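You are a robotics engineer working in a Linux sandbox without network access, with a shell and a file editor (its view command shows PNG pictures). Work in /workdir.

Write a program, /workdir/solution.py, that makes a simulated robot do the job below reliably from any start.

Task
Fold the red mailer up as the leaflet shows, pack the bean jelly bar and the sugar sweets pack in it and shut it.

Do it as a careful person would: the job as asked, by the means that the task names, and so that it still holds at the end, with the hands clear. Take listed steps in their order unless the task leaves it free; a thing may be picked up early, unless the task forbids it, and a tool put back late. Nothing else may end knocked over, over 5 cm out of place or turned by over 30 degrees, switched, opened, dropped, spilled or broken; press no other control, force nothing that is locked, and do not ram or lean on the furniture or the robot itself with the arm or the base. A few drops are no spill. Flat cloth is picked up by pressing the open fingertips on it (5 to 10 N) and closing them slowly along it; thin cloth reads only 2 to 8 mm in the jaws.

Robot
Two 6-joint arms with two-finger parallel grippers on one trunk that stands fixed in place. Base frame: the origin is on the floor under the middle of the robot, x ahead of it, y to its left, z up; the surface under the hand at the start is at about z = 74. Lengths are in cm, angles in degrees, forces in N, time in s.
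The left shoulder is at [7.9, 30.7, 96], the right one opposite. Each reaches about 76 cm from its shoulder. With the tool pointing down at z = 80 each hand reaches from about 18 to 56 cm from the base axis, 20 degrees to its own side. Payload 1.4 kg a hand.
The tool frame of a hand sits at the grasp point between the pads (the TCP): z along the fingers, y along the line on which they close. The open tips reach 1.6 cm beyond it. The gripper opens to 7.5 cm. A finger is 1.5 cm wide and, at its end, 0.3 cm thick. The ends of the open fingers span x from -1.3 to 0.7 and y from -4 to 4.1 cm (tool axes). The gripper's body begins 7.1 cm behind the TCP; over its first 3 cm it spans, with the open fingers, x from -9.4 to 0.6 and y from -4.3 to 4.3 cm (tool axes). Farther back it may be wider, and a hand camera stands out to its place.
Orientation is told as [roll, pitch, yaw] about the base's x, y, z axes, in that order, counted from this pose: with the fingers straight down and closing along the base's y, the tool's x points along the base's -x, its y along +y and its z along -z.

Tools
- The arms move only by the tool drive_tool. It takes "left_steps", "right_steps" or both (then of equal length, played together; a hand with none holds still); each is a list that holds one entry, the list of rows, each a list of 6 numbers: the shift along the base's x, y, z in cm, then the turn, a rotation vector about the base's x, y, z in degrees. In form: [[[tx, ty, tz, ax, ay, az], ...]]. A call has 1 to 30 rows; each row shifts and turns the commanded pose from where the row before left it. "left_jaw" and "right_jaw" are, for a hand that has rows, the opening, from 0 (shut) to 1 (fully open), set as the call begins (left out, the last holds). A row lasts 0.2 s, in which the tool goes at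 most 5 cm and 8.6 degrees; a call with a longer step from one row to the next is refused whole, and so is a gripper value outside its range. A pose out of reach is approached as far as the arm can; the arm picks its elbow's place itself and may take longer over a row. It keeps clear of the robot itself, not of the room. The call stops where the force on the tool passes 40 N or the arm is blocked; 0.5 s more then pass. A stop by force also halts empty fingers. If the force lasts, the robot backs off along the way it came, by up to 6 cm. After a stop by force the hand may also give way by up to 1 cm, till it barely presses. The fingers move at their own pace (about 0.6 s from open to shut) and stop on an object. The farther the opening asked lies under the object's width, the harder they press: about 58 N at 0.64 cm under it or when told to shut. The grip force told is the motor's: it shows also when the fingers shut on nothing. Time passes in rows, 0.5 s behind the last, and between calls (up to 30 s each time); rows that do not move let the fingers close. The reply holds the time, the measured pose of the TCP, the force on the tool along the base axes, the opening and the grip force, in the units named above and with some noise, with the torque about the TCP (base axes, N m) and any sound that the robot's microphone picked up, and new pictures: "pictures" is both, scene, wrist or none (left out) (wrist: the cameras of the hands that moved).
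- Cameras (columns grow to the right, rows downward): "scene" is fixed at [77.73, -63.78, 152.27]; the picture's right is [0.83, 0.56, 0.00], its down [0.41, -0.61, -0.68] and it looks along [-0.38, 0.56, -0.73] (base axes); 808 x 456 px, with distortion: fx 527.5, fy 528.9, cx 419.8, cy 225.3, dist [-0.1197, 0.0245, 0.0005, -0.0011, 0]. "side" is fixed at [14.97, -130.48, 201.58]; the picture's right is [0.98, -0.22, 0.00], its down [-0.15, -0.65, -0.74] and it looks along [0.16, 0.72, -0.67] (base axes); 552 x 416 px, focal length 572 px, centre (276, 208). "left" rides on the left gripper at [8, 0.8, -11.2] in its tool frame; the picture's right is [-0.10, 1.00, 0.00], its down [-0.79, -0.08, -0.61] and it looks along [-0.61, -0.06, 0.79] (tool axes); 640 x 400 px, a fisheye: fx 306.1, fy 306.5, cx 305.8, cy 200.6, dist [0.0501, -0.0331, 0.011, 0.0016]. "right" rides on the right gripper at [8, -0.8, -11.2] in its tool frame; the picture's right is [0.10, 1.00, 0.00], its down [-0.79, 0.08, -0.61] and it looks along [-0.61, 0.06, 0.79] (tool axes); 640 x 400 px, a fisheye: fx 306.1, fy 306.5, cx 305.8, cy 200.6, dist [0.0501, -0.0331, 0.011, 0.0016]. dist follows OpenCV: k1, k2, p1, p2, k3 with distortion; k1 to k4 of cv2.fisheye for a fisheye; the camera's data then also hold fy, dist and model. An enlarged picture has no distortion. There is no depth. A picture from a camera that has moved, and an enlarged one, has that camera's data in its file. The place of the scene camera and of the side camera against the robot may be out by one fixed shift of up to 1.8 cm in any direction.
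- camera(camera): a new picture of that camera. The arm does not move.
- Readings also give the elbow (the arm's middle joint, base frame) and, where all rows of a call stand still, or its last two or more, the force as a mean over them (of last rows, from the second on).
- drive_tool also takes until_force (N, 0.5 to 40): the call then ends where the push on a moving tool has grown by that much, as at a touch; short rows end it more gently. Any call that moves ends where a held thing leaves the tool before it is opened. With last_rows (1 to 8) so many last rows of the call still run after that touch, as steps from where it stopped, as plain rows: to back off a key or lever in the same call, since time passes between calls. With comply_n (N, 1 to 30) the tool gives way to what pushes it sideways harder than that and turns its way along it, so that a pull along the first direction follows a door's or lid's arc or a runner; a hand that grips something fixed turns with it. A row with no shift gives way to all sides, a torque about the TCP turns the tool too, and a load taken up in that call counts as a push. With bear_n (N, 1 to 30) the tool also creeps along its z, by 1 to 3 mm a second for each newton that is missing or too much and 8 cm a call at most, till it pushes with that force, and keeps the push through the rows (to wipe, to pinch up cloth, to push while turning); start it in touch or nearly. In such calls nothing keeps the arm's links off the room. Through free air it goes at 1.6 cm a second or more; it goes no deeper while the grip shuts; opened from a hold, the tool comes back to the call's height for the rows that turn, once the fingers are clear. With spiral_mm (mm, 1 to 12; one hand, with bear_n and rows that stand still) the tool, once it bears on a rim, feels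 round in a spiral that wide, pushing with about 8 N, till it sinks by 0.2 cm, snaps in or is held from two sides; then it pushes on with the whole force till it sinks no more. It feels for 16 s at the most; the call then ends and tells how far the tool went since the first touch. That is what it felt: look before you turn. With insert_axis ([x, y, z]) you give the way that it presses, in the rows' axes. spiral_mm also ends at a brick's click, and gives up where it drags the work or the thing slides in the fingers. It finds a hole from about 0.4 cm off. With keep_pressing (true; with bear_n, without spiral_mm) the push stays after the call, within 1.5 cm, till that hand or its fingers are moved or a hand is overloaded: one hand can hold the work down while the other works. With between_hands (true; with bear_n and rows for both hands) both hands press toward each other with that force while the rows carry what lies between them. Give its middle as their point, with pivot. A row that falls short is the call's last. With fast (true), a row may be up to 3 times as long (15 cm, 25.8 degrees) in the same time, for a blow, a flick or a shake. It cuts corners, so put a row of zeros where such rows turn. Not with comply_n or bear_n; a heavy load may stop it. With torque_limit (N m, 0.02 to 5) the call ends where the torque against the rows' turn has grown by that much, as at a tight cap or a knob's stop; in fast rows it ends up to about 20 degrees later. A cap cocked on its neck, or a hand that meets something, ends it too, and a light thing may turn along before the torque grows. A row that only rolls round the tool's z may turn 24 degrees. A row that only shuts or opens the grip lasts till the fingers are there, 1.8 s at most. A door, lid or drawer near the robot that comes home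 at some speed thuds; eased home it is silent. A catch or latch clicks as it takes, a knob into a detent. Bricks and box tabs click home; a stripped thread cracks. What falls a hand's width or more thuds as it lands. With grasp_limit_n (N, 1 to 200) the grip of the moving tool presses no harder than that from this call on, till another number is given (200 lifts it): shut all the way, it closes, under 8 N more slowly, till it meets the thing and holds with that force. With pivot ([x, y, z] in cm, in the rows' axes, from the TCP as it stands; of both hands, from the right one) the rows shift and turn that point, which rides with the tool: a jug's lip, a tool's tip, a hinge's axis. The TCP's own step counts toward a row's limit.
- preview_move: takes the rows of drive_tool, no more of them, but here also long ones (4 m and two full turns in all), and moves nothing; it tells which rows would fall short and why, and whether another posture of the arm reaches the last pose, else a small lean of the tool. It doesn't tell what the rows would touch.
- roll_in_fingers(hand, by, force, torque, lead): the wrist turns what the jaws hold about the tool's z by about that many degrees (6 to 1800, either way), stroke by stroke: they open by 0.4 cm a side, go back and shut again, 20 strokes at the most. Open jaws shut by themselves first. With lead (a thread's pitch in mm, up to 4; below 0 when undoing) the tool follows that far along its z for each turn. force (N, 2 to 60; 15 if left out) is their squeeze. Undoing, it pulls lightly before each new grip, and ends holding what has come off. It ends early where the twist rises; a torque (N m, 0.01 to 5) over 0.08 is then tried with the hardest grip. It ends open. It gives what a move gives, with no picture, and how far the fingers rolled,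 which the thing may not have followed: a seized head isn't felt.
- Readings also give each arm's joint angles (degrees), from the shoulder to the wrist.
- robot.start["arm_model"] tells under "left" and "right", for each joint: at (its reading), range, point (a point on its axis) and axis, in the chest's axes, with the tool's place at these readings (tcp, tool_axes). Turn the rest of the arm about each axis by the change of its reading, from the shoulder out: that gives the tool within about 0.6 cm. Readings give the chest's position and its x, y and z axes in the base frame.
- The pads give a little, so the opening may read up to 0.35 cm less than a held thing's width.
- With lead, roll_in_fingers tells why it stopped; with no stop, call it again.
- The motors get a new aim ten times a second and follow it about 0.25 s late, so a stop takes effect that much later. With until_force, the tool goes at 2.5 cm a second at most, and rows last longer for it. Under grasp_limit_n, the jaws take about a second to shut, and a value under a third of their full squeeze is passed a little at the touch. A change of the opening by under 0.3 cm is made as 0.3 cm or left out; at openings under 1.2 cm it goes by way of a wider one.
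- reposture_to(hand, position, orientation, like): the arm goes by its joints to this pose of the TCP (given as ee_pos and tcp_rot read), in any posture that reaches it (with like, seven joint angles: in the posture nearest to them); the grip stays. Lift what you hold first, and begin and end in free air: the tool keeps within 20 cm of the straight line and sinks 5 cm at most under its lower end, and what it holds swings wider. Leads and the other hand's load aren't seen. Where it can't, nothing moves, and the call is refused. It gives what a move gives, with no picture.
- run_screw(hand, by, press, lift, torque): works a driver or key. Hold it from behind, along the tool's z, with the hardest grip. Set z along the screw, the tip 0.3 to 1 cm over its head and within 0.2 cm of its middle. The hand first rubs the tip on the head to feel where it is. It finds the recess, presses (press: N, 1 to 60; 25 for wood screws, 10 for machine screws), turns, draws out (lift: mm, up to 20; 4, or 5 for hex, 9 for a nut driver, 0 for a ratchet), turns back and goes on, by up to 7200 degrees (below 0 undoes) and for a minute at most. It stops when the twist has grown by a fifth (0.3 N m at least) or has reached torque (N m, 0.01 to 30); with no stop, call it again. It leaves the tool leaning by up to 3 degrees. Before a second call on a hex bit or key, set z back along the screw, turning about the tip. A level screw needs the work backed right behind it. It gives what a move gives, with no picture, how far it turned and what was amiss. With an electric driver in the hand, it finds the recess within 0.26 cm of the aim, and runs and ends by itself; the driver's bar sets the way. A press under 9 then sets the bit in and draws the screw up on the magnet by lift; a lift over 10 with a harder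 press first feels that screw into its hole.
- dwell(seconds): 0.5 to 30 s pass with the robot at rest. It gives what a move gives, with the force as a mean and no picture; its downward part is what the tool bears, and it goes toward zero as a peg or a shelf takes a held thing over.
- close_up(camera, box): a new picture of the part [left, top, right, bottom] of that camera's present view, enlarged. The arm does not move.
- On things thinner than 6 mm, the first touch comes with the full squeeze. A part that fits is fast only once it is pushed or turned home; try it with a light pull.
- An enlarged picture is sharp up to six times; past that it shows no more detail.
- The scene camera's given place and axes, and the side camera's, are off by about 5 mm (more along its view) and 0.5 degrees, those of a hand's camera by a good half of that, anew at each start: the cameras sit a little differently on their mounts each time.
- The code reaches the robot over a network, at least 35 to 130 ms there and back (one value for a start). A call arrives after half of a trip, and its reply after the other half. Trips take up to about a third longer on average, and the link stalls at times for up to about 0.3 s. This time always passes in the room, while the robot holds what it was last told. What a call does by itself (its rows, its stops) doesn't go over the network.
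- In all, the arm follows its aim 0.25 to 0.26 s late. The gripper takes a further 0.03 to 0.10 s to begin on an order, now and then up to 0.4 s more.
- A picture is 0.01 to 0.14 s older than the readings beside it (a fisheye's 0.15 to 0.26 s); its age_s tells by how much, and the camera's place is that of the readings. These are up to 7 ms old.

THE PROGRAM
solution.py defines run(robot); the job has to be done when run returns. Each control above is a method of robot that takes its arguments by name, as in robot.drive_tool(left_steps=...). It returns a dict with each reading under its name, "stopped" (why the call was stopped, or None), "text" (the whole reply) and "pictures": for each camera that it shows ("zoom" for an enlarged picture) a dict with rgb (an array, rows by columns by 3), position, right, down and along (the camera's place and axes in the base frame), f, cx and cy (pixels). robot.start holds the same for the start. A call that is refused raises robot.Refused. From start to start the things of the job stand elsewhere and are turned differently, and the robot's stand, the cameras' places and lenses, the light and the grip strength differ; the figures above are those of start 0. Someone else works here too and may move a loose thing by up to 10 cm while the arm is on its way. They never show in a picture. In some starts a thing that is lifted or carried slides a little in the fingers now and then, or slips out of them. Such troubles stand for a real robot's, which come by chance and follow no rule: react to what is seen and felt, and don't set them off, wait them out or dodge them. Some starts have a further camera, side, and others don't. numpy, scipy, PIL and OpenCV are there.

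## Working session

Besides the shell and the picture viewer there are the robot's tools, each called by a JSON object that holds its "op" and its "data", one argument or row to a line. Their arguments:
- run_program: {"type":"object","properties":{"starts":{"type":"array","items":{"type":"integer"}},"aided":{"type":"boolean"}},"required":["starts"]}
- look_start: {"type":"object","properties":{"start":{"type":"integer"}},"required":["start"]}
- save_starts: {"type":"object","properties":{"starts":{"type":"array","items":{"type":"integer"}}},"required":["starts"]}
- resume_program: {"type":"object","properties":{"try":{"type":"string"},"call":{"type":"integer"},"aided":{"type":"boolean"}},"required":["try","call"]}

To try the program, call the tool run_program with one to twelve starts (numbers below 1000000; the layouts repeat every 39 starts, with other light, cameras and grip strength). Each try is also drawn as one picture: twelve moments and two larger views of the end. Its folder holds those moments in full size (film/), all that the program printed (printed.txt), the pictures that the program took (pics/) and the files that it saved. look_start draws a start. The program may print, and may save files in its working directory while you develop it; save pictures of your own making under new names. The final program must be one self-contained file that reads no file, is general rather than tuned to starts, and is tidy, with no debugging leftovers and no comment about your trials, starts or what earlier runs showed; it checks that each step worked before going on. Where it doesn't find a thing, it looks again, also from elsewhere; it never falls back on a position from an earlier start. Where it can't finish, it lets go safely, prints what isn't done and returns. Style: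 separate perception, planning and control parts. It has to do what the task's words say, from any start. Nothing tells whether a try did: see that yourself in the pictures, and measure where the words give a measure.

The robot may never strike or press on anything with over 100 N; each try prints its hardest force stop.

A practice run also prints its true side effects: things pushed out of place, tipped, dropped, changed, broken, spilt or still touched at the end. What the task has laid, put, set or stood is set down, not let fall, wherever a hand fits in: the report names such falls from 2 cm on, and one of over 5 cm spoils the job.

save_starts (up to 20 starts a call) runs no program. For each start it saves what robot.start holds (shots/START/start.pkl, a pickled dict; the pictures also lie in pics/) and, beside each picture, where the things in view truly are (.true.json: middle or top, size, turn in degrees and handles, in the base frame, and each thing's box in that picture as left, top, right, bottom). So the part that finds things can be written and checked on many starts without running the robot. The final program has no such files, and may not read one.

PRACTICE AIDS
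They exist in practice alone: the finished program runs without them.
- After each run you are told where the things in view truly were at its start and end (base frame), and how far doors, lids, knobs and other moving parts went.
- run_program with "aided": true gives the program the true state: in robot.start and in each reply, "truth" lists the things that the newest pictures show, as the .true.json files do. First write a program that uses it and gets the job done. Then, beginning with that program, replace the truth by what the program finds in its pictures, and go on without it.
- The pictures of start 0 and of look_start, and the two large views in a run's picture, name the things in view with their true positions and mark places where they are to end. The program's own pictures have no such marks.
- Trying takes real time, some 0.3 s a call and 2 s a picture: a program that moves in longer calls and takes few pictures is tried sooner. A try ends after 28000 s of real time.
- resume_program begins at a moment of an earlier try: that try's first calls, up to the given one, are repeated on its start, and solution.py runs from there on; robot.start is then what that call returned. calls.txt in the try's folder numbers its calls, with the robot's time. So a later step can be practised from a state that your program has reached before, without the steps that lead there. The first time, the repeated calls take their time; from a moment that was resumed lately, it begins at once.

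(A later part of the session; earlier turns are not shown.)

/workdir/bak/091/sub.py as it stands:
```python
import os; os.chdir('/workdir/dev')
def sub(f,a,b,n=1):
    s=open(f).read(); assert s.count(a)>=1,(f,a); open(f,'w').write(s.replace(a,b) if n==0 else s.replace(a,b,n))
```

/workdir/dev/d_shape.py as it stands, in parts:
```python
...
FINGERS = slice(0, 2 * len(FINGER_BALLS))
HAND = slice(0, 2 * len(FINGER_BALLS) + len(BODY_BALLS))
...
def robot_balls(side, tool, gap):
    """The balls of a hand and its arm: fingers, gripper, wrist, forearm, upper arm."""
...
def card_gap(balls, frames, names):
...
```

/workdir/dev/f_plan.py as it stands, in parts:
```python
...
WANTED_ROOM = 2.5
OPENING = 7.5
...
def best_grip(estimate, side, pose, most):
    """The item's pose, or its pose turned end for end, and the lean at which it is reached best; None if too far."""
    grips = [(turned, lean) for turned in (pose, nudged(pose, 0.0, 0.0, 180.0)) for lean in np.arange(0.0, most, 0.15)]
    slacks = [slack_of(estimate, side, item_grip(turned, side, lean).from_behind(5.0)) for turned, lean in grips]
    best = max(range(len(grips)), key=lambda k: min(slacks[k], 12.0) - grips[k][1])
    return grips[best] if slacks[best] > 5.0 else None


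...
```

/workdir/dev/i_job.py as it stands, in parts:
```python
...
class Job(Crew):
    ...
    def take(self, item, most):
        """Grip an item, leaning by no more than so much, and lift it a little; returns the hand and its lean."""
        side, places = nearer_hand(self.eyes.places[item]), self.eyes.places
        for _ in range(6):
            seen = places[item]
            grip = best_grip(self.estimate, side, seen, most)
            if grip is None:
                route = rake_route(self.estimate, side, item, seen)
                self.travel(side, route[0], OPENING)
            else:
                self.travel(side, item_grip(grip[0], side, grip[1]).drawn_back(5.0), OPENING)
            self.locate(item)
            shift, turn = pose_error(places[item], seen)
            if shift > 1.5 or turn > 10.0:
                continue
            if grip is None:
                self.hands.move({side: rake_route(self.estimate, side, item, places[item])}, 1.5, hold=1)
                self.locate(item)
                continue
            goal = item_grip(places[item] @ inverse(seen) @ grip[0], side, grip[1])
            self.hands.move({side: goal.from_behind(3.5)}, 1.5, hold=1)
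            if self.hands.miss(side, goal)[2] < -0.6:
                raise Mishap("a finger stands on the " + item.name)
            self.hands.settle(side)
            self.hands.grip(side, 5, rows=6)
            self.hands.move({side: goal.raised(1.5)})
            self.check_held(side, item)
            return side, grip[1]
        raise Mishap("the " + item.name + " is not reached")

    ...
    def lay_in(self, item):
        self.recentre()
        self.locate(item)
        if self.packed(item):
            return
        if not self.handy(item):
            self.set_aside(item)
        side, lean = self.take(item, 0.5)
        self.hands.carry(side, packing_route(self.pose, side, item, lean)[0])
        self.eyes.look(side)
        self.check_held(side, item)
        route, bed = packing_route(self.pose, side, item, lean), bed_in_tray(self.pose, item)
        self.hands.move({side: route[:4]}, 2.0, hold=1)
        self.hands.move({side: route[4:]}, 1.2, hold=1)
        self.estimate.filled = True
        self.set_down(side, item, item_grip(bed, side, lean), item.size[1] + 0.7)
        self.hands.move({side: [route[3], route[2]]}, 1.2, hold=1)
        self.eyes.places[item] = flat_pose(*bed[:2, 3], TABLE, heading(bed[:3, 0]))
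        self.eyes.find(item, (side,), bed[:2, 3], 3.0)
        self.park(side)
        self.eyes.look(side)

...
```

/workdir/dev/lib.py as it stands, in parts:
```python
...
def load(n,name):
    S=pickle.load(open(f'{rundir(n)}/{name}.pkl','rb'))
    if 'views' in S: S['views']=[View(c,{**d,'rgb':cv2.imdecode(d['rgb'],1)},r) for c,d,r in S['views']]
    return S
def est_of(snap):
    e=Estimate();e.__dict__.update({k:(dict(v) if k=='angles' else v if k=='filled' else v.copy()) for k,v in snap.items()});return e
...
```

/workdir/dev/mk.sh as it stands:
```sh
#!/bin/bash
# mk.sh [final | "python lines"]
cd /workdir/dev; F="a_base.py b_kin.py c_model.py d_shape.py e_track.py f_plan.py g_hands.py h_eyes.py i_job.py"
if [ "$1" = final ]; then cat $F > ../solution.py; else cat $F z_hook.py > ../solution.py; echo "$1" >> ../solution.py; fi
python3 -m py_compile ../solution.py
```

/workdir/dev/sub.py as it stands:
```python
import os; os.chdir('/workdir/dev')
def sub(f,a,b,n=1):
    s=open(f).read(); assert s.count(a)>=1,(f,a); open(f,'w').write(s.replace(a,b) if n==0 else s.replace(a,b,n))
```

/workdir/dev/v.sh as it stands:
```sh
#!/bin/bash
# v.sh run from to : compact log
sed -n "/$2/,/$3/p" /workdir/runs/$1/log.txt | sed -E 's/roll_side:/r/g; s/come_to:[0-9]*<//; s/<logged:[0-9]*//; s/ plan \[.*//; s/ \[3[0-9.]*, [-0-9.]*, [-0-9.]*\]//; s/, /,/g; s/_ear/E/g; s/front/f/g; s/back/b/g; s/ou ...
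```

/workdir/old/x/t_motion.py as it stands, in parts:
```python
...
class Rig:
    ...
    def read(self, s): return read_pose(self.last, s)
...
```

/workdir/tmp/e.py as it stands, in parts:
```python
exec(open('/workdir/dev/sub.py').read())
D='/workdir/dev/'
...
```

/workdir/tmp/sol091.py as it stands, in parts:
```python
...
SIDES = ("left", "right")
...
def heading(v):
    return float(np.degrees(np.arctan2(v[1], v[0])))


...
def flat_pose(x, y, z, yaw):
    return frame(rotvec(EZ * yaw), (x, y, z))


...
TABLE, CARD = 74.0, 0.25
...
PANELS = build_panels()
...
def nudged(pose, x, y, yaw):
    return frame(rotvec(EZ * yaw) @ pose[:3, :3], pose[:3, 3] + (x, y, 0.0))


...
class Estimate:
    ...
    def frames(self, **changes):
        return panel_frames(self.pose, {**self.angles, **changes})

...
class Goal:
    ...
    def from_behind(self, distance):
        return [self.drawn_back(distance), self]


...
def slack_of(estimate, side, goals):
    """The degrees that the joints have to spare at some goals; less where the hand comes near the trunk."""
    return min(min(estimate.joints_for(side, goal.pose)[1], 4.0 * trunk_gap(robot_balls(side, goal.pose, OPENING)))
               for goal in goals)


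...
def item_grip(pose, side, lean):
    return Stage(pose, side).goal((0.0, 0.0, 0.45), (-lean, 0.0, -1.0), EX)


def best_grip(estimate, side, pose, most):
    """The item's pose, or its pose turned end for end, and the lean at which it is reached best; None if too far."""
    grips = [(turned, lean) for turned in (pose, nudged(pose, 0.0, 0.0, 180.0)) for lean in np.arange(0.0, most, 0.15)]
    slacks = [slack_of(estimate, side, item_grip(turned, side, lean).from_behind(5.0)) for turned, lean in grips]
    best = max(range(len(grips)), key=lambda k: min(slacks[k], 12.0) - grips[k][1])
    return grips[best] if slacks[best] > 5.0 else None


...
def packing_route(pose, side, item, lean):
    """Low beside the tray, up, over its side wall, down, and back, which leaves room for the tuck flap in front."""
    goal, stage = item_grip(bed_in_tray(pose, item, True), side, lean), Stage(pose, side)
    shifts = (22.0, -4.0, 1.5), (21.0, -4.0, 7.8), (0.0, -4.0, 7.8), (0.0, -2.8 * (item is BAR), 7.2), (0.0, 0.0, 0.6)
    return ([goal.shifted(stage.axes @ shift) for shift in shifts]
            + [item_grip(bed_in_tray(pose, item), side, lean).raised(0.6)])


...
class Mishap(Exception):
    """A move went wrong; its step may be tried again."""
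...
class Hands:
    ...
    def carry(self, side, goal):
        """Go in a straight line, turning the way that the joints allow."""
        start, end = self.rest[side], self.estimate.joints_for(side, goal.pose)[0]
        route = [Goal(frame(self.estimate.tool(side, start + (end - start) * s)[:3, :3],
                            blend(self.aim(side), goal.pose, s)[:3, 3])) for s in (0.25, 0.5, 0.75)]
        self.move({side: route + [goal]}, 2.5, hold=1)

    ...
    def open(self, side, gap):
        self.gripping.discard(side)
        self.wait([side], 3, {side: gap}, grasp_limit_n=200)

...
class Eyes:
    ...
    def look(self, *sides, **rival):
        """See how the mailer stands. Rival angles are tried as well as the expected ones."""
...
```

```bash
cd /workdir/dev; sed -n 150,186p z_hook.py | cut -c1-260; python3 - <<'E'
exec(open('/workdir/dev/sub.py').read())
sub('i_job.py',"""        self.hands.carry(side, packing_route(self.pose, side, item, lean)[0])
        self.eyes.look(side)""","""        self.hands.carry(side, packing_route(self.pose, side, item, lean)[0])
        self.eyes.look(*SIDES)""")
E
./mk.sh "OPT['override']=False; OPT['resume']=('/workdir/runs/091_start24/S0562.pkl','lay the bean'); OPT['until']='lay the sugar'; OPT['peek']=('take',); OPT['cams']=('scene','side','left','right')"
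```

```text
_run = run
def run(robot):
    global SPY
    SPY = Spy(robot); t0 = time.time()
    if OPT['resume']: SPY.start = {**robot.start, 'pictures': robot.start.get('pictures') or {}}
    try: _run(SPY)
    except Enough: pass
    except Exception: log(traceback.format_exc()); print('CRASH')
    log('END', SPY.n, 'calls', SPY.last['t'], 's; real', round(time.time() - t0), 'cpu', round(time.process_time()))
def peek(job, tag, side=None, goal=None, cams=('scene', 'side', 'right', 'left'), box=None):
    n0 = SPY.n
    for c in cams:
        if c in job.eyes.fixed: job.eyes.enlarged(c)
        elif c in SIDES: job.eyes.view(c)
    P, A, roll = true_state(SPY.since(n0), job.estimate); told = job.__dict__.setdefault('peeked', {})
    ch = {k: round(v) for k, v in A.items() if abs(v - told.get(k, 0)) > 1.5}; told.update({k: A[k] for k in ch}); M = job.pose[:3, :3]
    if P is not None:
        for n in ('bean jelly bar', 'sugar sweets pack'):
            t = SPY.since(n0).get(n)
            if t and np.linalg.norm(vec(*t['centre'])[:2] - P[:2, 3]) < 9: ch[n[:4]] = [*np.round(apply(inverse(P), t['centre']), 1).tolist(), round((t['yaw'] - heading(P[:3, 0]) + 90) % 180 - 90), t['tilt']]
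    log(f'[{SPY.n}] {tag}', where(P) if P is not None else '-', roll, ch, *(['miss', job.hands.miss(side, goal) @ M, 'F', vec(*SPY.last[side + '_ft_force']) @ M, 'plan', goal.force @ M] if side else []))
OPT['peek'] = (); OPT['cams'] = ('scene', 'side')
_move = Hands.move
def _hmove(self, routes, *a, **k):
    _move(self, routes, *a, **k); f = sys._getframe(1)
    while f and not isinstance(f.f_locals.get('self'), Crew): f = f.f_back
    if f and f.f_code.co_name in OPT['peek']:
        side = list(routes)[-1]; r = routes[side]; goal = r[-1] if isinstance(r, list) else r; job = f.f_locals['self']
        tip = apply(inverse(job.pose) @ self.pose(side), goal.point)
        peek(job, f'{f.f_code.co_name}:{f.f_lineno} g{self.gap(side)} at{np.round(tip, 1).tolist()}', side, goal, [side if c == 'own' else c for c in OPT['cams']])
Hands.move = _hmove
_way = Hands.way
def _hway(self, side, state, goal, by_joints):
    slack = self.estimate.joints_for(side, goal.pose)[1]
    if slack < 0: log(f'  [{SPY.n}] ! slack {slack:.0f}', side, caller(1))
    return _way(self, side, state, goal, by_joints)
Hands.way = _hway
```

{"op": "resume_program", "data": {
  "try": "091_start24",
  "call": 562,
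  "aided": true
}}

```text
start 24: the program ran to its end; ended at 1129 s after 69 calls; force stops 0; side effects: none; picture: runs/092_start24/film.png
truly, at the start (base frame, cm): red mailer middle [48.0, -14.9, 74.1], turned 91.0 degrees; bean jelly bar middle [45.0, 29.4, 74.9], turned -28.0 degrees; red mailer inside top [47.6, -14.9, 74.3], turned 91.0 degrees; sugar sweets pack middle [49.9, -47.2, 74.9], turned 41.0 degrees; red mailer left lid wing middle [28.7, -27.4, 74.1], turned to 0.0 degrees (shut 90.0, open 0.0); red mailer left back ear middle [38.7, -28.6, 74.1], turned to 0.0 degrees (shut 90.0, open 0.0); red mailer left inner wall middle [48.5, -35.8, 74.1], turned to 0.0 degrees (shut 90.0, open 0.0); red mailer left wall top middle [48.4, -32.4, 74.1], turned to 0.0 degrees (shut 90.0, open 0.0); red mailer left outer wall middle [48.4, -28.9, 74.1], turned to 0.0 degrees (shut 90.0, open 0.0)
truly, at the end (base frame, cm): red mailer middle [39.5, -1.1, 74.1], turned -90.0 degrees; bean jelly bar middle [42.9, -1.0, 75.2], turned -91.0 degrees; red mailer inside top [39.9, -1.1, 74.3], turned -90.0 degrees; sugar sweets pack middle [49.9, -47.2, 74.9], turned 41.0 degrees; red mailer right lid wing middle [46.2, -13.2, 87.1], turned to 1.3 degrees (shut 90.0, open 0.0); red mailer right wall top middle [39.4, -11.6, 80.5], turned to 90.3 degrees (shut 90.0, open 0.0); red mailer left lid wing middle [46.4, 11.0, 87.1], turned to -0.6 degrees (shut 90.0, open 0.0); red mailer left wall top middle [39.6, 9.5, 80.5], turned to 80.1 degrees (shut 90.0, open 0.0); red mailer right front ear middle [35.7, -11.5, 77.2], turned to 89.6 degrees (shut 90.0, open 0.0); red mailer right outer wall middle [39.4, -11.9, 77.3], turned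 to 89.6 degrees (shut 90.0, open 0.0); red mailer left front ear middle [35.9, 9.5, 77.2], turned to 89.6 degrees (shut 90.0, open 0.0); red mailer right inner wall middle [39.4, -11.2, 77.3], turned to 89.1 degrees (shut 90.0, open 0.0); red mailer left outer wall middle [39.6, 9.8, 77.3], turned to 89.6 degrees (shut 90.0, open 0.0); red mailer left inner wall middle [39.6, 9.1, 77.5], turned to 99.2 degrees (shut 90.0, open 0.0); red mailer right back ear middle [43.1, -11.6, 77.2], turned to 89.6 degrees (shut 90.0, open 0.0); red mailer left back ear middle [43.3, 9.4, 77.2], turned to 89.6 degrees (shut 90.0, open 0.0)
truly, parts that move: red mailer left lid wing turns from 90 (shut) to 0 (open) degrees: 0 at the start, -0.6 to 5.9 on the way, -0.6 at the end; red mailer left back ear turns from 90 (shut) to 0 (open) degrees: 0 at the start, 0 to 140.3 on the way, 89.6 at the end; red mailer left inner wall turns from 90 (shut) to 0 (open) degrees: 0 at the start, 0 to 109.6 on the way, 99.2 at the end; red mailer left wall top turns from 90 (shut) to 0 (open) degrees: 0 at the start, 0 to 98.7 on the way, 80.1 at the end; red mailer left outer wall turns from 90 (shut) to 0 (open) degrees: 0 at the start, 0 to 90.4 on the way, 89.6 at the end; red mailer right inner wall turns from 90 (shut) to 0 (open) degrees: 0 at the start, 0 to 109.6 on the way, 89.1 at the end; red mailer right wall top turns from 90 (shut) to 0 (open) degrees: 0 at the start, -0.2 to 98.7 on the way, 90.3 at the end; red mailer right back ear turns from 90 (shut) to 0 (open) degrees: 0 at the start, 0 to 144 on the way, 89.6 at the end
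```

```bash
cd /workdir; cut -c1-330 runs/092_start24/log.txt | head -20; ls runs/092_start24/pics | head -60 | tr '\n' ' '; cat dev/mont.py
```

```text
== [562] lay the bean jelly bar in #0
  [563] bean left 0.85 [37.3, 21.7, -90.0] true [37.6, 21.2, 74.9] -89.0 0 
  [565] bean left 0.88 [37.3, 21.6, -90.0] true [37.6, 21.2, 74.9] -89.0 0 
  [566] ! the left forearm leant on something, up to 5 N take:1819<lay_in:2166
[570] take:1819 g7.51 at[-21.6, -0.2, 1.2] [39.4, -1.0, 0.7] [-0.16, -0.01] back_earL=90 innerL=99 rimL=80 outerL=90 rimR=90 back=88 front_earL=90 front_earR=90 front=89 miss [-0.6, -1.3, -0.7] F [-0.4, -1.2, 3.8] plan [0.0, 0.0, 0.0]
  [570] MISHAP a finger stands on the bean jelly bar take:1821<lay_in:2166<logged:2463
[579] 1076s _hpersist:2464<pack:2183 [39.2, -0.7, 0.8] off [-0.2, 0.3, 0.3] rimR=87(T90) innerR=93(T89) rimL=87(T80) innerL=93(T99) m0.84/0.03 1s 
== [579] lay the bean jelly bar in #1
  [580] bean left 0.85 [37.3, 21.7, -90.0] true [37.7, 21.2, 74.9] -89.0 0 
  [582] bean left 0.89 [37.3, 21.6, -90.0] true [37.7, 21.2, 74.9] -89.0 0 
  [583] ! the left forearm leant on something, up to 5 N take:1819<lay_in:2166
[587] take:1819 g7.51 at[-22.0, -0.6, 1.1] [39.4, -1.1, 0.6] [0.0, -0.02]  miss [-0.3, -1.0, -0.6] F [-0.9, 0.6, 3.8] plan [0.0, 0.0, 0.0]
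  [587] MISHAP a finger stands on the bean jelly bar take:1821<lay_in:2166<logged:2463
[597] 1092s _hpersist:2464<pack:2183 [39.2, -0.8, 0.6] off [-0.2, 0.3, 0.0] rimR=87(T90) innerR=93(T89) rimL=87(T80) innerL=93(T99) m0.85/0.03 1s 
== [597] lay the bean jelly bar in #2
  [598] bean left 0.85 [37.3, 21.7, -90.0] true [37.7, 21.2, 74.9] -89.0 0 
  [600] bean left 0.88 [37.3, 21.6, -90.0] true [37.7, 21.2, 74.9] -89.0 0 
[605] take:1819 g7.51 at[-22.6, -1.9, -0.0] [39.5, -1.0, -0.2] [0.0, -0.02]  miss [0.2, 0.2, 0.5] F [-1.0, 0.6, 1.7] plan [0.0, 0.0, 0.0]
[613] take:1824 g4.49 at[-22.7, -2.2, 1.3] [39.5, -1.0, -0.6] [0.0, -0.02]  miss [0.2, 0.5, 0.6] F [0.6, -1.3, -3.3] plan [0.0, 0.0, 0.0]
[618] 1109s lay_in:2168<logged:2463 [39.3, -0.8, -0.2] off [-0.2, 0.3, 0.4] rimR=87(T90) rimL=87(T80) innerL=93(T99) m0.87/0.09 0s 
615_right.json 615_right.png 616_left.json 616_left.png 618_left.json 618_left.png 620_zoom.json 620_zoom.png 621_zoom.json 621_zoom.png 622_left.json 622_left.png 623_right.json 623_right.png 629_zoom.json 629_zoom.png 630_zoom.json 630_zoom.png 631_left.json 631_left.png 632_right.json 632_right.png 633_left.json 633_left.png 635_left.json 635_left.png 637_zoom.json 637_zoom.png 638_zoom.json 638_zoom.png 639_left.json 639_left.png 640_right.json 640_right.png 647_zoom.json 647_zoom.png 648_zoom.json 648_zoom.png 649_left.json 649_left.png 650_right.json 650_right.png 651_left.json 651_left.png 653_left.json 653_left.png 655_zoom.json 655_zoom.png 656_zoom.json 656_zoom.png 657_left.json 657_left.png 658_right.json 658_right.png 664_zoom.json 664_zoom.png 665_zoom.json 665_zoom.png 666_left.json 666_left.png import sys,glob
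from PIL import Image,ImageDraw
# mont.py run pattern cols width [from to]
R=sys.argv[1]
if R=='last': R=sorted(glob.glob('/workdir/runs/*'))[-1]
fs=sorted(glob.glob(f'{R}/{sys.argv[2]}'));c=int(sys.argv[3]);w=int(sys.argv[4])
if len(sys.argv)>5: fs=fs[int(sys.argv[5]):int(sys.argv[6])]
ims=[Image.open(f).convert('RGB') for f in fs];h=max(int(i.height*w/i.width) for i in ims)
M=Image.new('RGB',(c*w,h*((len(ims)+c-1)//c)))
for k,(f,i) in enumerate(zip(fs,ims)):
    i=i.resize((w,int(i.height*w/i.width)),Image.LANCZOS);d=ImageDraw.Draw(i);n=f.split('/')[-1][:-4];d.rectangle((0,0,7*len(n)+4,13),fill='black');d.text((2,1),n,fill='yellow');M.paste(i,((k%c)*w,(k//c)*h))
M.save('/workdir/tmp/a.png')
```

```bash
cd /workdir; sed -n 1,118p dev/f_plan.py; sed -n 51,88p dev/d_shape.py; ls runs/092_start24/pics | grep png | sort -n | head -40 | tr '\n' ' '
```

```text
# ----------------------------------------------------------------------------
# Planning: goals and routes. They are written for the right hand in the
# mailer's frame and mirrored for the left one. Moments are in N cm.
# ----------------------------------------------------------------------------
WANTED_ROOM = 2.5
OPENING = 7.5
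DRAG_FORCE, DRAG_PLAY = 8.0, 2.5
GRASP = vec(0.0, 0.0, 0.0)
BALL, BALL_RADIUS = vec(0.0, 0.0, 1.15), 0.45
NOTHING = (0.0, 0.0, 0.0)
FRONTWARD = (0.0, -1.0, 0.0)
CREASE_SET = (0.0, 20.0, 34.0, 100.0, 170.0), (0.0, 5.0, 14.0, 54.0, 90.0)
YIELD = {"front": 44.0, "back": 44.0, "lid": 40.0, "tuck": 38.0, "side": 22.0, "wing": 13.0, "ear": 12.0}
OTHER = {"left": "right", "right": "left"}
TAG = {"left": "L", "right": "R"}

TURNING_SPOT, PIVOT, TURNING_ROOM = vec(36.5, 0.0, TABLE + CARD), vec(0.0, 5.7, CARD), 63.5
BLANK_POSE = on_table(39.6, -6.7, 57.0)
LOWERING_POSE = on_table(34.0, -9.0, 35.0)
BENDING_POSE = on_table(36.0, 0.0, -55.0)
TRAY_POSE = on_table(40.0, 0.0, 0.0)
SHUTTING_POSE = on_table(39.0, -2.0, 30.0)


class Goal:
    """A true pose of the tool, and the force and moment that a point of the tool is to give there."""

    def __init__(self, pose, force=NOTHING, point=TIP, moment=NOTHING):
        self.pose, self.point = pose, point
        self.force, self.moment = np.asarray(force, float), np.asarray(moment, float)

    def shifted(self, shift):
        return Goal(frame(None, shift) @ self.pose, point=self.point)

    def raised(self, height):
        return self.shifted(height * EZ)

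    def drawn_back(self, distance):
        return self.shifted(-distance * self.pose[:3, 2])

    def giving(self, force=NOTHING, moment=NOTHING, point=None):
        return Goal(self.pose, force, self.point if point is None else point, moment)

    def from_behind(self, distance):
        return [self.drawn_back(distance), self]


class Stage:
    """The frame of the mailer or of one of its panels, with x towards one hand's own side."""

    def __init__(self, pose, side):
        self.sign = -MIRROR[side]
        self.axes, self.origin = pose[:3, :3] * [self.sign, 1.0, 1.0], pose[:3, 3]

    def goal(self, place, along, camera, point=TIP, force=NOTHING):
        """The goal that brings a point of the tool to a place, with its fingers and its camera in given directions."""
        R = tool_axes(self.axes @ along, self.axes @ camera)
        point = point * [1.0, self.sign, 1.0]
        return Goal(frame(R, self.origin + self.axes @ place - R @ point), self.axes @ force, point)


def hovering(side, place, yaw, lean=0.0, towards=0.0):
    """The left hand at a place, turned, and with its fingers leaning towards a heading; mirrored for the right."""
    m = MIRROR[side]
    R = rotvec(lean * vec(sind(m * towards), -cosd(m * towards), 0.0)) @ rotvec(m * yaw * EZ) @ TOOL_DOWN
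    return Goal(frame(R, vec(*place) * (1.0, m, 1.0)))


def parked(side):
    return hovering(side, (30.0, 32.0, 97.0), -50.0, 22.0, -60.0)


def tuning_views(side):
    return [hovering(side, *view) for view in (
        ((28, 14, 90), -30), ((35, 8, 87), -100, 20, -90), ((42, 10, 88), -75, 35, -10),
        ((38, 2, 86), 20, 30, -60), ((30, 5, 85), 30, 10, 60), ((30, 20, 86), -40, 25, -120))]


def lookouts(side):
    return [hovering(side, *view) for view in (
        ((46, 36, 100), 10, 25, 10), ((48, 22, 102), -10, 30, 0), ((33, 44, 98), 20), ((38, 16, 104), -20))]


class Room:
    """What one arm has to keep clear of: the table, the mailer, other things, the trunk and the other arm."""

    def __init__(self, estimate, side, gap, other, obstacles):
        self.side, self.gap, self.other, self.obstacles = side, gap, other, obstacles
        self.estimate, self.frames = estimate, estimate.frames()

    def at(self, tool):
        balls = robot_balls(self.side, tool, self.gap)
        return min(card_gap(balls, self.frames, PANELS), trunk_gap(balls), ball_gap(balls, self.other) / 2,
                   np.min(balls[:, 2] - balls[:, 3]) - TABLE, self.estimate.joints_for(self.side, tool)[1] / 2 + 1.0,
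                   *(box_gap(balls, low, high) for low, high in self.obstacles))

    def shortfall(self, poses, worst):
        """By how much a way along joint paths comes nearer to things than is wanted, or than its ends are."""
        q = [backward(self.side, pose)[0] for pose in poses]
        path = [forward(self.side, a + (b - a) * s)[0] for a, b in zip(q, q[1:])
                for s in np.linspace(0, 1, 3 + int(np.abs(b - a).max() / 5))]
        ends = [(self.at(pose), pose[:3, 3]) for pose in (poses[0], poses[-1])]
        short = 0.0
        for tool in path:
            wanted = min(WANTED_ROOM, *(room + 0.25 * np.linalg.norm(tool[:3, 3] - p) for room, p in ends))
            short = max(short, wanted - self.at(tool))
            if short >= worst:
                break
        return short

    def way(self, start, goal):
        random = np.random.default_rng(0)
        best, least = [], self.shortfall([start, goal.pose], np.inf)
        for attempt in range(150):
            if least < 0.2 + 0.005 * attempt:
                break
def panel_borders(outline):
    """Half planes (nx, ny, offset) that bound a panel."""
    hull = cv2.convexHull(outline.astype(np.float32)).reshape(-1, 2).astype(float)
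    along = np.roll(hull, -1, 0) - hull
    normals = np.column_stack([along[:, 1], -along[:, 0]]) / np.linalg.norm(along, axis=1)[:, None]
    normals *= np.sign(np.sum(normals * (hull - hull.mean(0)), axis=1))[:, None]
    return np.column_stack([normals, np.sum(normals * hull, axis=1)])


BORDERS = {name: panel_borders(panel.outline) for name, panel in PANELS.items()}


def beyond_panel(name, flat):
    """How far points of the blank's plane lie outside a panel (below 0: inside)."""
    border = BORDERS[name]
    return np.max(flat[..., :2] @ border[:, :2].T - border[:, 2], axis=-1)


def card_gap(balls, frames, names):
    least = np.inf
    for name in names:
        local = apply(inverse(frames[name]), balls[:, :3])
        d = np.hypot(np.maximum(beyond_panel(name, local), 0.0), local[:, 2] - CARD / 2)
        least = min(least, float(np.min(d - balls[:, 3])) - CARD / 2)
    return least


def cast_on_card(eye, rays, frames):
    """For each ray the number of the first panel that it meets (-1: none) and the distance."""
    first, reach = np.full(len(rays), -1), np.full(len(rays), np.inf)
    for k, name in enumerate(PANELS):
        back = inverse(frames[name])
        origin, local = apply(back, eye), rays @ back[:3, :3].T
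        t = (CARD / 2 - origin[2]) / np.where(np.abs(local[:, 2]) < 1e-6, 1e-6, local[:, 2])
        hit = (t > 0) & (t < reach) & (beyond_panel(name, origin + local * t[:, None]) < 0)
        first[hit], reach[hit] = k, t[hit]
    return first, reach

615_right.png 616_left.png 618_left.png 620_zoom.png 621_zoom.png 622_left.png 623_right.png 629_zoom.png 630_zoom.png 631_left.png 632_right.png 633_left.png 635_left.png 637_zoom.png 638_zoom.png 639_left.png 640_right.png 647_zoom.png 648_zoom.png 649_left.png 650_right.png 651_left.png 653_left.png 655_zoom.png 656_zoom.png 657_left.png 658_right.png 664_zoom.png 665_zoom.png 666_left.png 667_right.png 669_zoom.png 670_zoom.png 671_left.png 672_right.png 680_left.png 683_zoom.png 684_zoom.png 685_left.png 
```

```bash
cd /workdir; python3 dev/mont.py runs/092_start24 '62[0-3]_*.png' 2 700
```

```text
Traceback (most recent call last):
  File "/workdir/dev/mont.py", line 8, in <module>
    ims=[Image.open(f).convert('RGB') for f in fs];h=max(int(i.height*w/i.width) for i in ims)
                                                     ~~~^^^^^^^^^^^^^^^^^^^^^^^^^^^^^^^^^^^^^^
ValueError: max() iterable argument is empty
```

View /workdir/tmp/a.png

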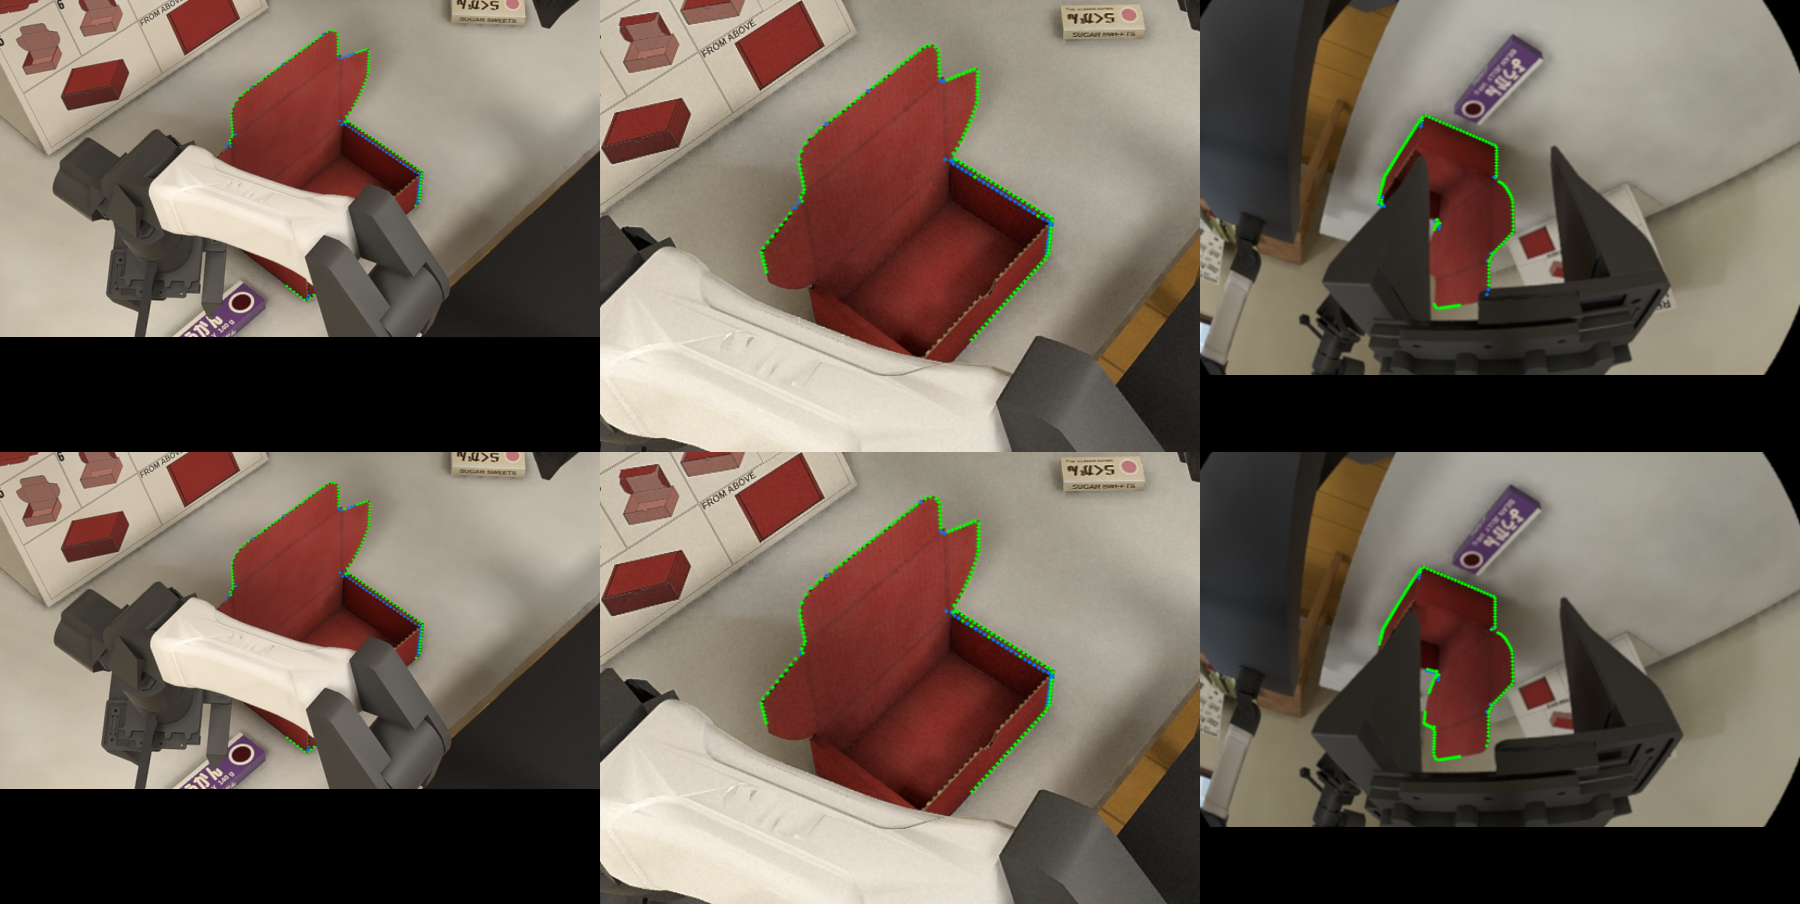

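```bash
cd /workdir; python3 dev/mont.py runs/092_start24 'pics/62[0-3]_*.png' 2 600; python3 - <<'E'
exec(open('/workdir/dev/lib.py').read())
S=pickle.load(open('/workdir/runs/091_start24/I0565.pkl','rb'));e=est_of(S['prior'])
p=flat_pose(37.3,21.6,TABLE,-90)
for turned in (p,nudged(p,0,0,180)):
    for lean in np.arange(0,.8,.15):
        g=item_grip(turned,'left',lean);b=robot_balls('left',g.pose,7.5)
        gaps=[card_gap(b[k:k+1],e.frames(),PANELS) for k in range(len(b))]
        print(round(heading(turned[:3,0])),round(lean,2),'slack',round(slack_of(e,'left',g.from_behind(5.0)),1),'card',round(min(gaps),1),np.argmin(gaps)-HAND.stop)
print(best_grip(e,'left',p,.5))
E
```

```text
-90 0.0 slack 47.1 card -0.3 1
-90 0.15 slack 43.0 card 0.9 1
-90 0.3 slack 37.5 card 2.7 -35
-90 0.45 slack 32.1 card 3.3 -35
-90 0.6 slack 26.8 card 4.0 -35
-90 0.75 slack 21.8 card 4.9 -35
90 0.0 slack 19.9 card 5.6 -1
90 0.15 slack 13.6 card 3.7 -1
90 0.3 slack 7.3 card 1.5 1
90 0.45 slack 1.3 card -0.4 1
90 0.6 slack -4.3 card -0.6 1
90 0.75 slack -9.5 card -0.2 1
(array([[ 0. ,  1. ,  0. , 37.3],
       [-1. ,  0. ,  0. , 21.6],
       [ 0. ,  0. ,  1. , 74. ],
       [ 0. ,  0. ,  0. ,  1. ]]), np.float64(0.0))
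```

View /workdir/tmp/a.png

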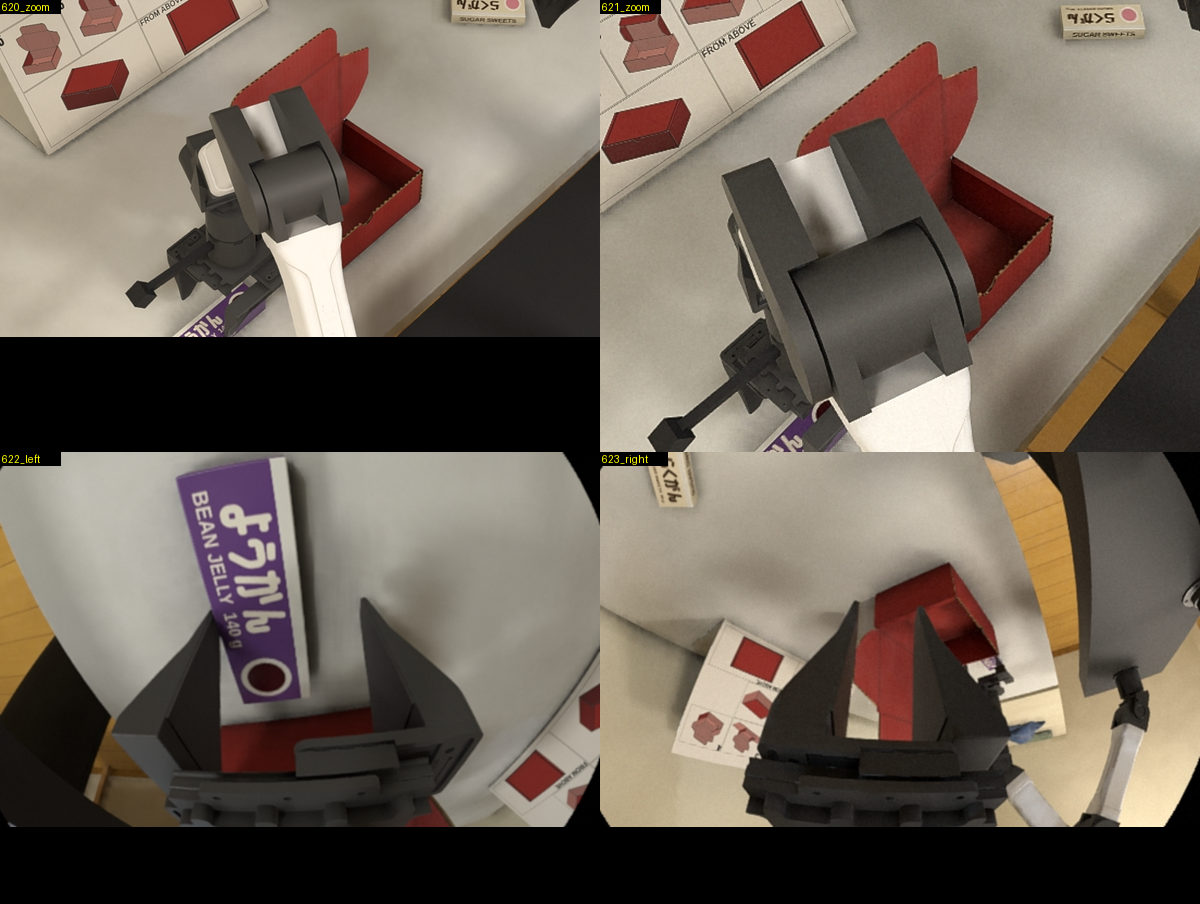

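```bash
cd /workdir; grep -h "leant" runs/091_start*/log.txt | sed 's/^ *\[[0-9]*\] //' | sed -E 's/up to ([0-9]+) N/\1N/' | awk '{print}' | cut -c1-150 | sort | uniq -c | sort -rn | head -40; cat dev/w.sh
```

```text
#!/bin/bash
# w.sh runs... : only the lines that tell of trouble
for r in "$@"; do echo "## $r ($(grep -c 'turn the blank' /workdir/runs/$r/log.txt) drags)"; /workdir/dev/v.sh $r '^' 'ENDX' 400 | grep -E 'BAD|MISHAP|lost|#[1-9]|END|Trace|Error| ! ' | grep -v -E 'turn the blank #|heard: click' | cut -c1-${W:-200}; done
```

```bash
cd /workdir; grep -l "leant" runs/0[89]*/log.txt | tr '\n' ' '; echo; grep -h "leant" runs/08[34]*/log.txt runs/092*/log.txt | cut -c1-150 | head -20; grep -n "leant\|' ! \|  ! \|] !" dev/z_hook.py | cut -c1-330; sed -n 1,40p runs/091_start24/log.txt | cut -c1-150 | grep '!' ; grep -n "56[56]\]" runs/091_start24/log.txt | cut -c1-200
```

```text
runs/080_start20/log.txt runs/092_start24/log.txt 
  [566] ! the left forearm leant on something, up to 5 N take:1819<lay_in:2166
  [583] ! the left forearm leant on something, up to 5 N take:1819<lay_in:2166
38:                if line.strip() and not line.startswith(('t:', 'left_', 'right_', 'chest', 'truth', 'stops so far')) and name not in ('camera', 'close_up', 'preview_move') and 'joints allow' not in line: log(f'  [{self.n}] !', line[:200], caller(n=2))
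184:    if slack < 0: log(f'  [{SPY.n}] ! slack {slack:.0f}', side, caller(1))
84:  [565] bean left 0.89 [37.2, 21.7, -88.5] true [37.6, 21.2, 74.9] -89.0 0 
85:  [566] MISHAP a finger stands on the bean jelly bar take:1819<lay_in:2164<logged:2461
```

```bash
cd /workdir/dev; python3 - <<'E'
exec(open('/workdir/dev/sub.py').read())
sub('f_plan.py','''    grips = [(turned, lean) for turned in (pose, nudged(pose, 0.0, 0.0, 180.0)) for lean in np.arange(0.0, most, 0.15)]
    slacks = [slack_of(estimate, side, item_grip(turned, side, lean).from_behind(5.0)) for turned, lean in grips]
    best = max(range(len(grips)), key=lambda k: min(slacks[k], 12.0) - grips[k][1])
    return grips[best] if slacks[best] > 5.0 else None
''','''    best, merit = None, -np.inf
    for turned in (pose, nudged(pose, 0.0, 0.0, 180.0)):
        for lean in np.arange(0.0, most, 0.15):
            goal = item_grip(turned, side, lean)
            slack = slack_of(estimate, side, goal.from_behind(5.0))
            room = card_gap(robot_balls(side, goal.pose, OPENING)[FINGERS.stop:], estimate.frames(), PANELS)
            worth = min(slack, 12.0) + 3.0 * min(room, WANTED_ROOM) - lean
            if slack > 5.0 and worth > merit:
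                best, merit = (turned, lean), worth
    return best
''')
sub('i_job.py','raise Mishap("a finger stands on the " + item.name)','raise Mishap("the hand is held up over the " + item.name)')
E
cd ..; python3 - <<'E'
exec(open('/workdir/dev/lib.py').read())
S=pickle.load(open('/workdir/runs/091_start24/I0565.pkl','rb'));e=est_of(S['prior'])
p=flat_pose(37.3,21.6,TABLE,-90)
t=time.time();print(best_grip(e,'left',p,.5),time.time()-t)
E
dev/v.sh 091_start21 '^' 'bend the back' 200 | cut -c1-210 | head -60; dev/v.sh 091_start21 'bend the right wing' 'bend the tuck' 200 | cut -c1-210 | head -30
```

```text
(array([[ 0. , -1. ,  0. , 37.3],
       [ 1. ,  0. ,  0. , 21.6],
       [ 0. ,  0. ,  1. , 74. ],
       [ 0. ,  0. ,  0. ,  1. ]]), np.float64(0.0)) 0.02033209800720215
[4] survey:1757 [42.8,-3.6,-39.6] off -  
[21] tune_arms:1768<survey:1761 [43.1,-3.0,-39.2]  
  [33] bean scene 0.85 [59.7,29.1,158.5] true [59.8,28.8,74.9] 160.0 0 
  [34] suga scene 0.86 [51.9,-39.1,103.0] true [51.5,-38.9,74.9] 103.0 0 
== [34] bend the b crease #0
== [34] turn the blank #0
[39] drag:1868 [43.0,-3.0,-39.2]  
[49] drag:1881  
== [49] turn the blank #1
[54] drag:1868  
[63] drag:1881 [27.9,-0.1,-1.6]  
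== [63] turn the blank #2
[68] drag:1868 [27.8,0.1,-1.5]  
  [72] ! right hand out of reach,approached as far as the arm can: row 4 (row 4: the arm would meet the robot's body; short by 0.4 cm and 1.0 degrees) drag:1874
  [74] ! right hand out of reach,approached as far as the arm can: row 8 (row 8: the arm would meet the robot's body; short by 0.9 cm and 1.0 degrees) drag:1876
    (lost) match=0.06
[82] drag:1881 [27.9,0.2,-2.1]  
== [82] turn the blank #3
  [83] ! right hand out of reach,approached as far as the arm can: row 1 (row 1: the arm would meet the robot's body; short by 0.9 cm and 6.0 degrees) drag:1866
  [83] MISHAP out of reach drag:1866<_hpersist:2462
  [89] ! right hand out of reach,approached as far as the arm can: row 1 (row 1: the arm would meet the robot's body; short by 1.3 cm and 2.0 degrees) b_off:1708<_hpersist:2462
  [89] MISHAP out of reach b_off:1708<_hpersist:2462<line_up:1886
[98] _hpersist:2462<line_up:1886 [27.2,0.6,-4.5] f=-4? 
== [98] turn the blank #4
[103] drag:1868 [27.4,0.5,-4.5] rimR=4(T0) 
[112] drag:1881 [29.5,0.9,-11.2]  
== [112] turn the blank #5
[117] drag:1868 [29.5,1.0,-11.2] rimR=1 
[126] drag:1881 f=0? 
== [126] turn the blank #6
[131] drag:1868  
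[140] drag:1881  
[153] tune_arms:1768<line_up:1887  
[165] drag:1868<line_up:1891  
[174] drag:1881<line_up:1891  
[180] press:1724  
[188] raise_floor:1906  
[198] raise_floor:1914 floor=6 
[218] raise_floor:1934 [40.8,-5.5,58.8] off [0.7,0.0,0.6] floor=74 
== [218] bend the f crease #0
[223] grip_card:1729 [40.6,-5.7,58.7] off [0.6,-0.1,0.6] f=5(T2) 
[243] slide_home:1961<raise_f:1954 [40.1,0.0,-0.7] floor=0 f=88? b=57? fER=-11 fEL=-10 
== [243] fold the left f ear in #0
[247] press:1724 [40.0,0.1,-0.7]  
[255] fold:1739 [40.2,-0.1,-0.7] off [0.6,-0.1,0.4]  
[275] fold:1748<foldE:2000 [40.2,0.0,-0.6] off [0.6,-0.0,0.5] f=88(T79) fEL=85(T88) 
== [275] fold the left b ear in #0
[279] straighten:1989 f=87(T79) fEL=85(T88) 
[288] fold:1739 f=87(T79) b=75 fEL=84(T88) 
[308] fold:1748<foldE:2000 [40.0,0.3,-0.6] f=88(T79) b=67 fEL=84(T88) bEL=85 
== [308] fold the right f ear in #0
[316] press:1724 [40.0,-0.1,-0.7] f=89(T79) fEL=81(T88) 
[324] fold:1739 [40.1,0.2,-0.8] f=81 fEL=80(T88) 
[343] fold:1748<foldE:2000 [40.1,0.0,-0.8] f=78 fER=86(T90) fEL=80(T88) 
== [343] fold the right b ear in #0
[347] straighten:1989 [40.1,0.0,-0.9] fER=86(T90) fEL=80(T88) 
[356] fold:1739 [40.0,0.0,-0.8] b=76 fER=86(T90) fEL=80(T88) 
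[376] fold:1748<foldE:2000 [40.1,-0.1,-0.8] b=67 fER=87(T90) bER=84 fEL=80(T88) 
== [376] lock the right side #0
== [376] raise the right side #0
== [624] bend the right wing #0
[628] grip_card:1729 [40.7,0.0,-0.8] tuck=-6(T-1) rimR=87(T92) 
[637] fold:1739 [40.8,0.2,-1.2] rimR=87(T92) iR=93(T87) 
[660] fold:1748<fold_wing:2193 [40.9,0.1,-1.5] off [0.6,-0.1,0.3] lid=-2 rimR=87(T92) iR=93(T87) wingR=94(T88) wingL=0 
== [660] bend the left wing #0
  [663] ! slack -0 left leave:1689<release:1695<free_hands:1699
  [665] ! slack -10 right travel:1658<grip_card:1729
  [665] MISHAP out of reach travel:1658<grip_card:1729
[669] _hpersist:2462<bend_lid_flaps:2218 [40.8,0.3,-1.2] off [0.6,0.1,0.4] tuck=1? rimR=87(T92) iR=93(T87) wingR=89 wingL=-7(T0) 
== [669] bend the left wing #1
[673] grip_card:1729 [40.7,0.2,-1.2] rimR=87(T92) iR=93(T87) wingL=-7(T0) m0.54/0.07 0s 
[682] fold:1739 [40.4,0.1,-1.1] rimR=87(T92) wingL=-0 
[705] fold:1748<fold_wing:2193 [40.6,0.2,-0.9] rimR=87(T92) wingL=98 
== [705] bend the tuck flap #0
```

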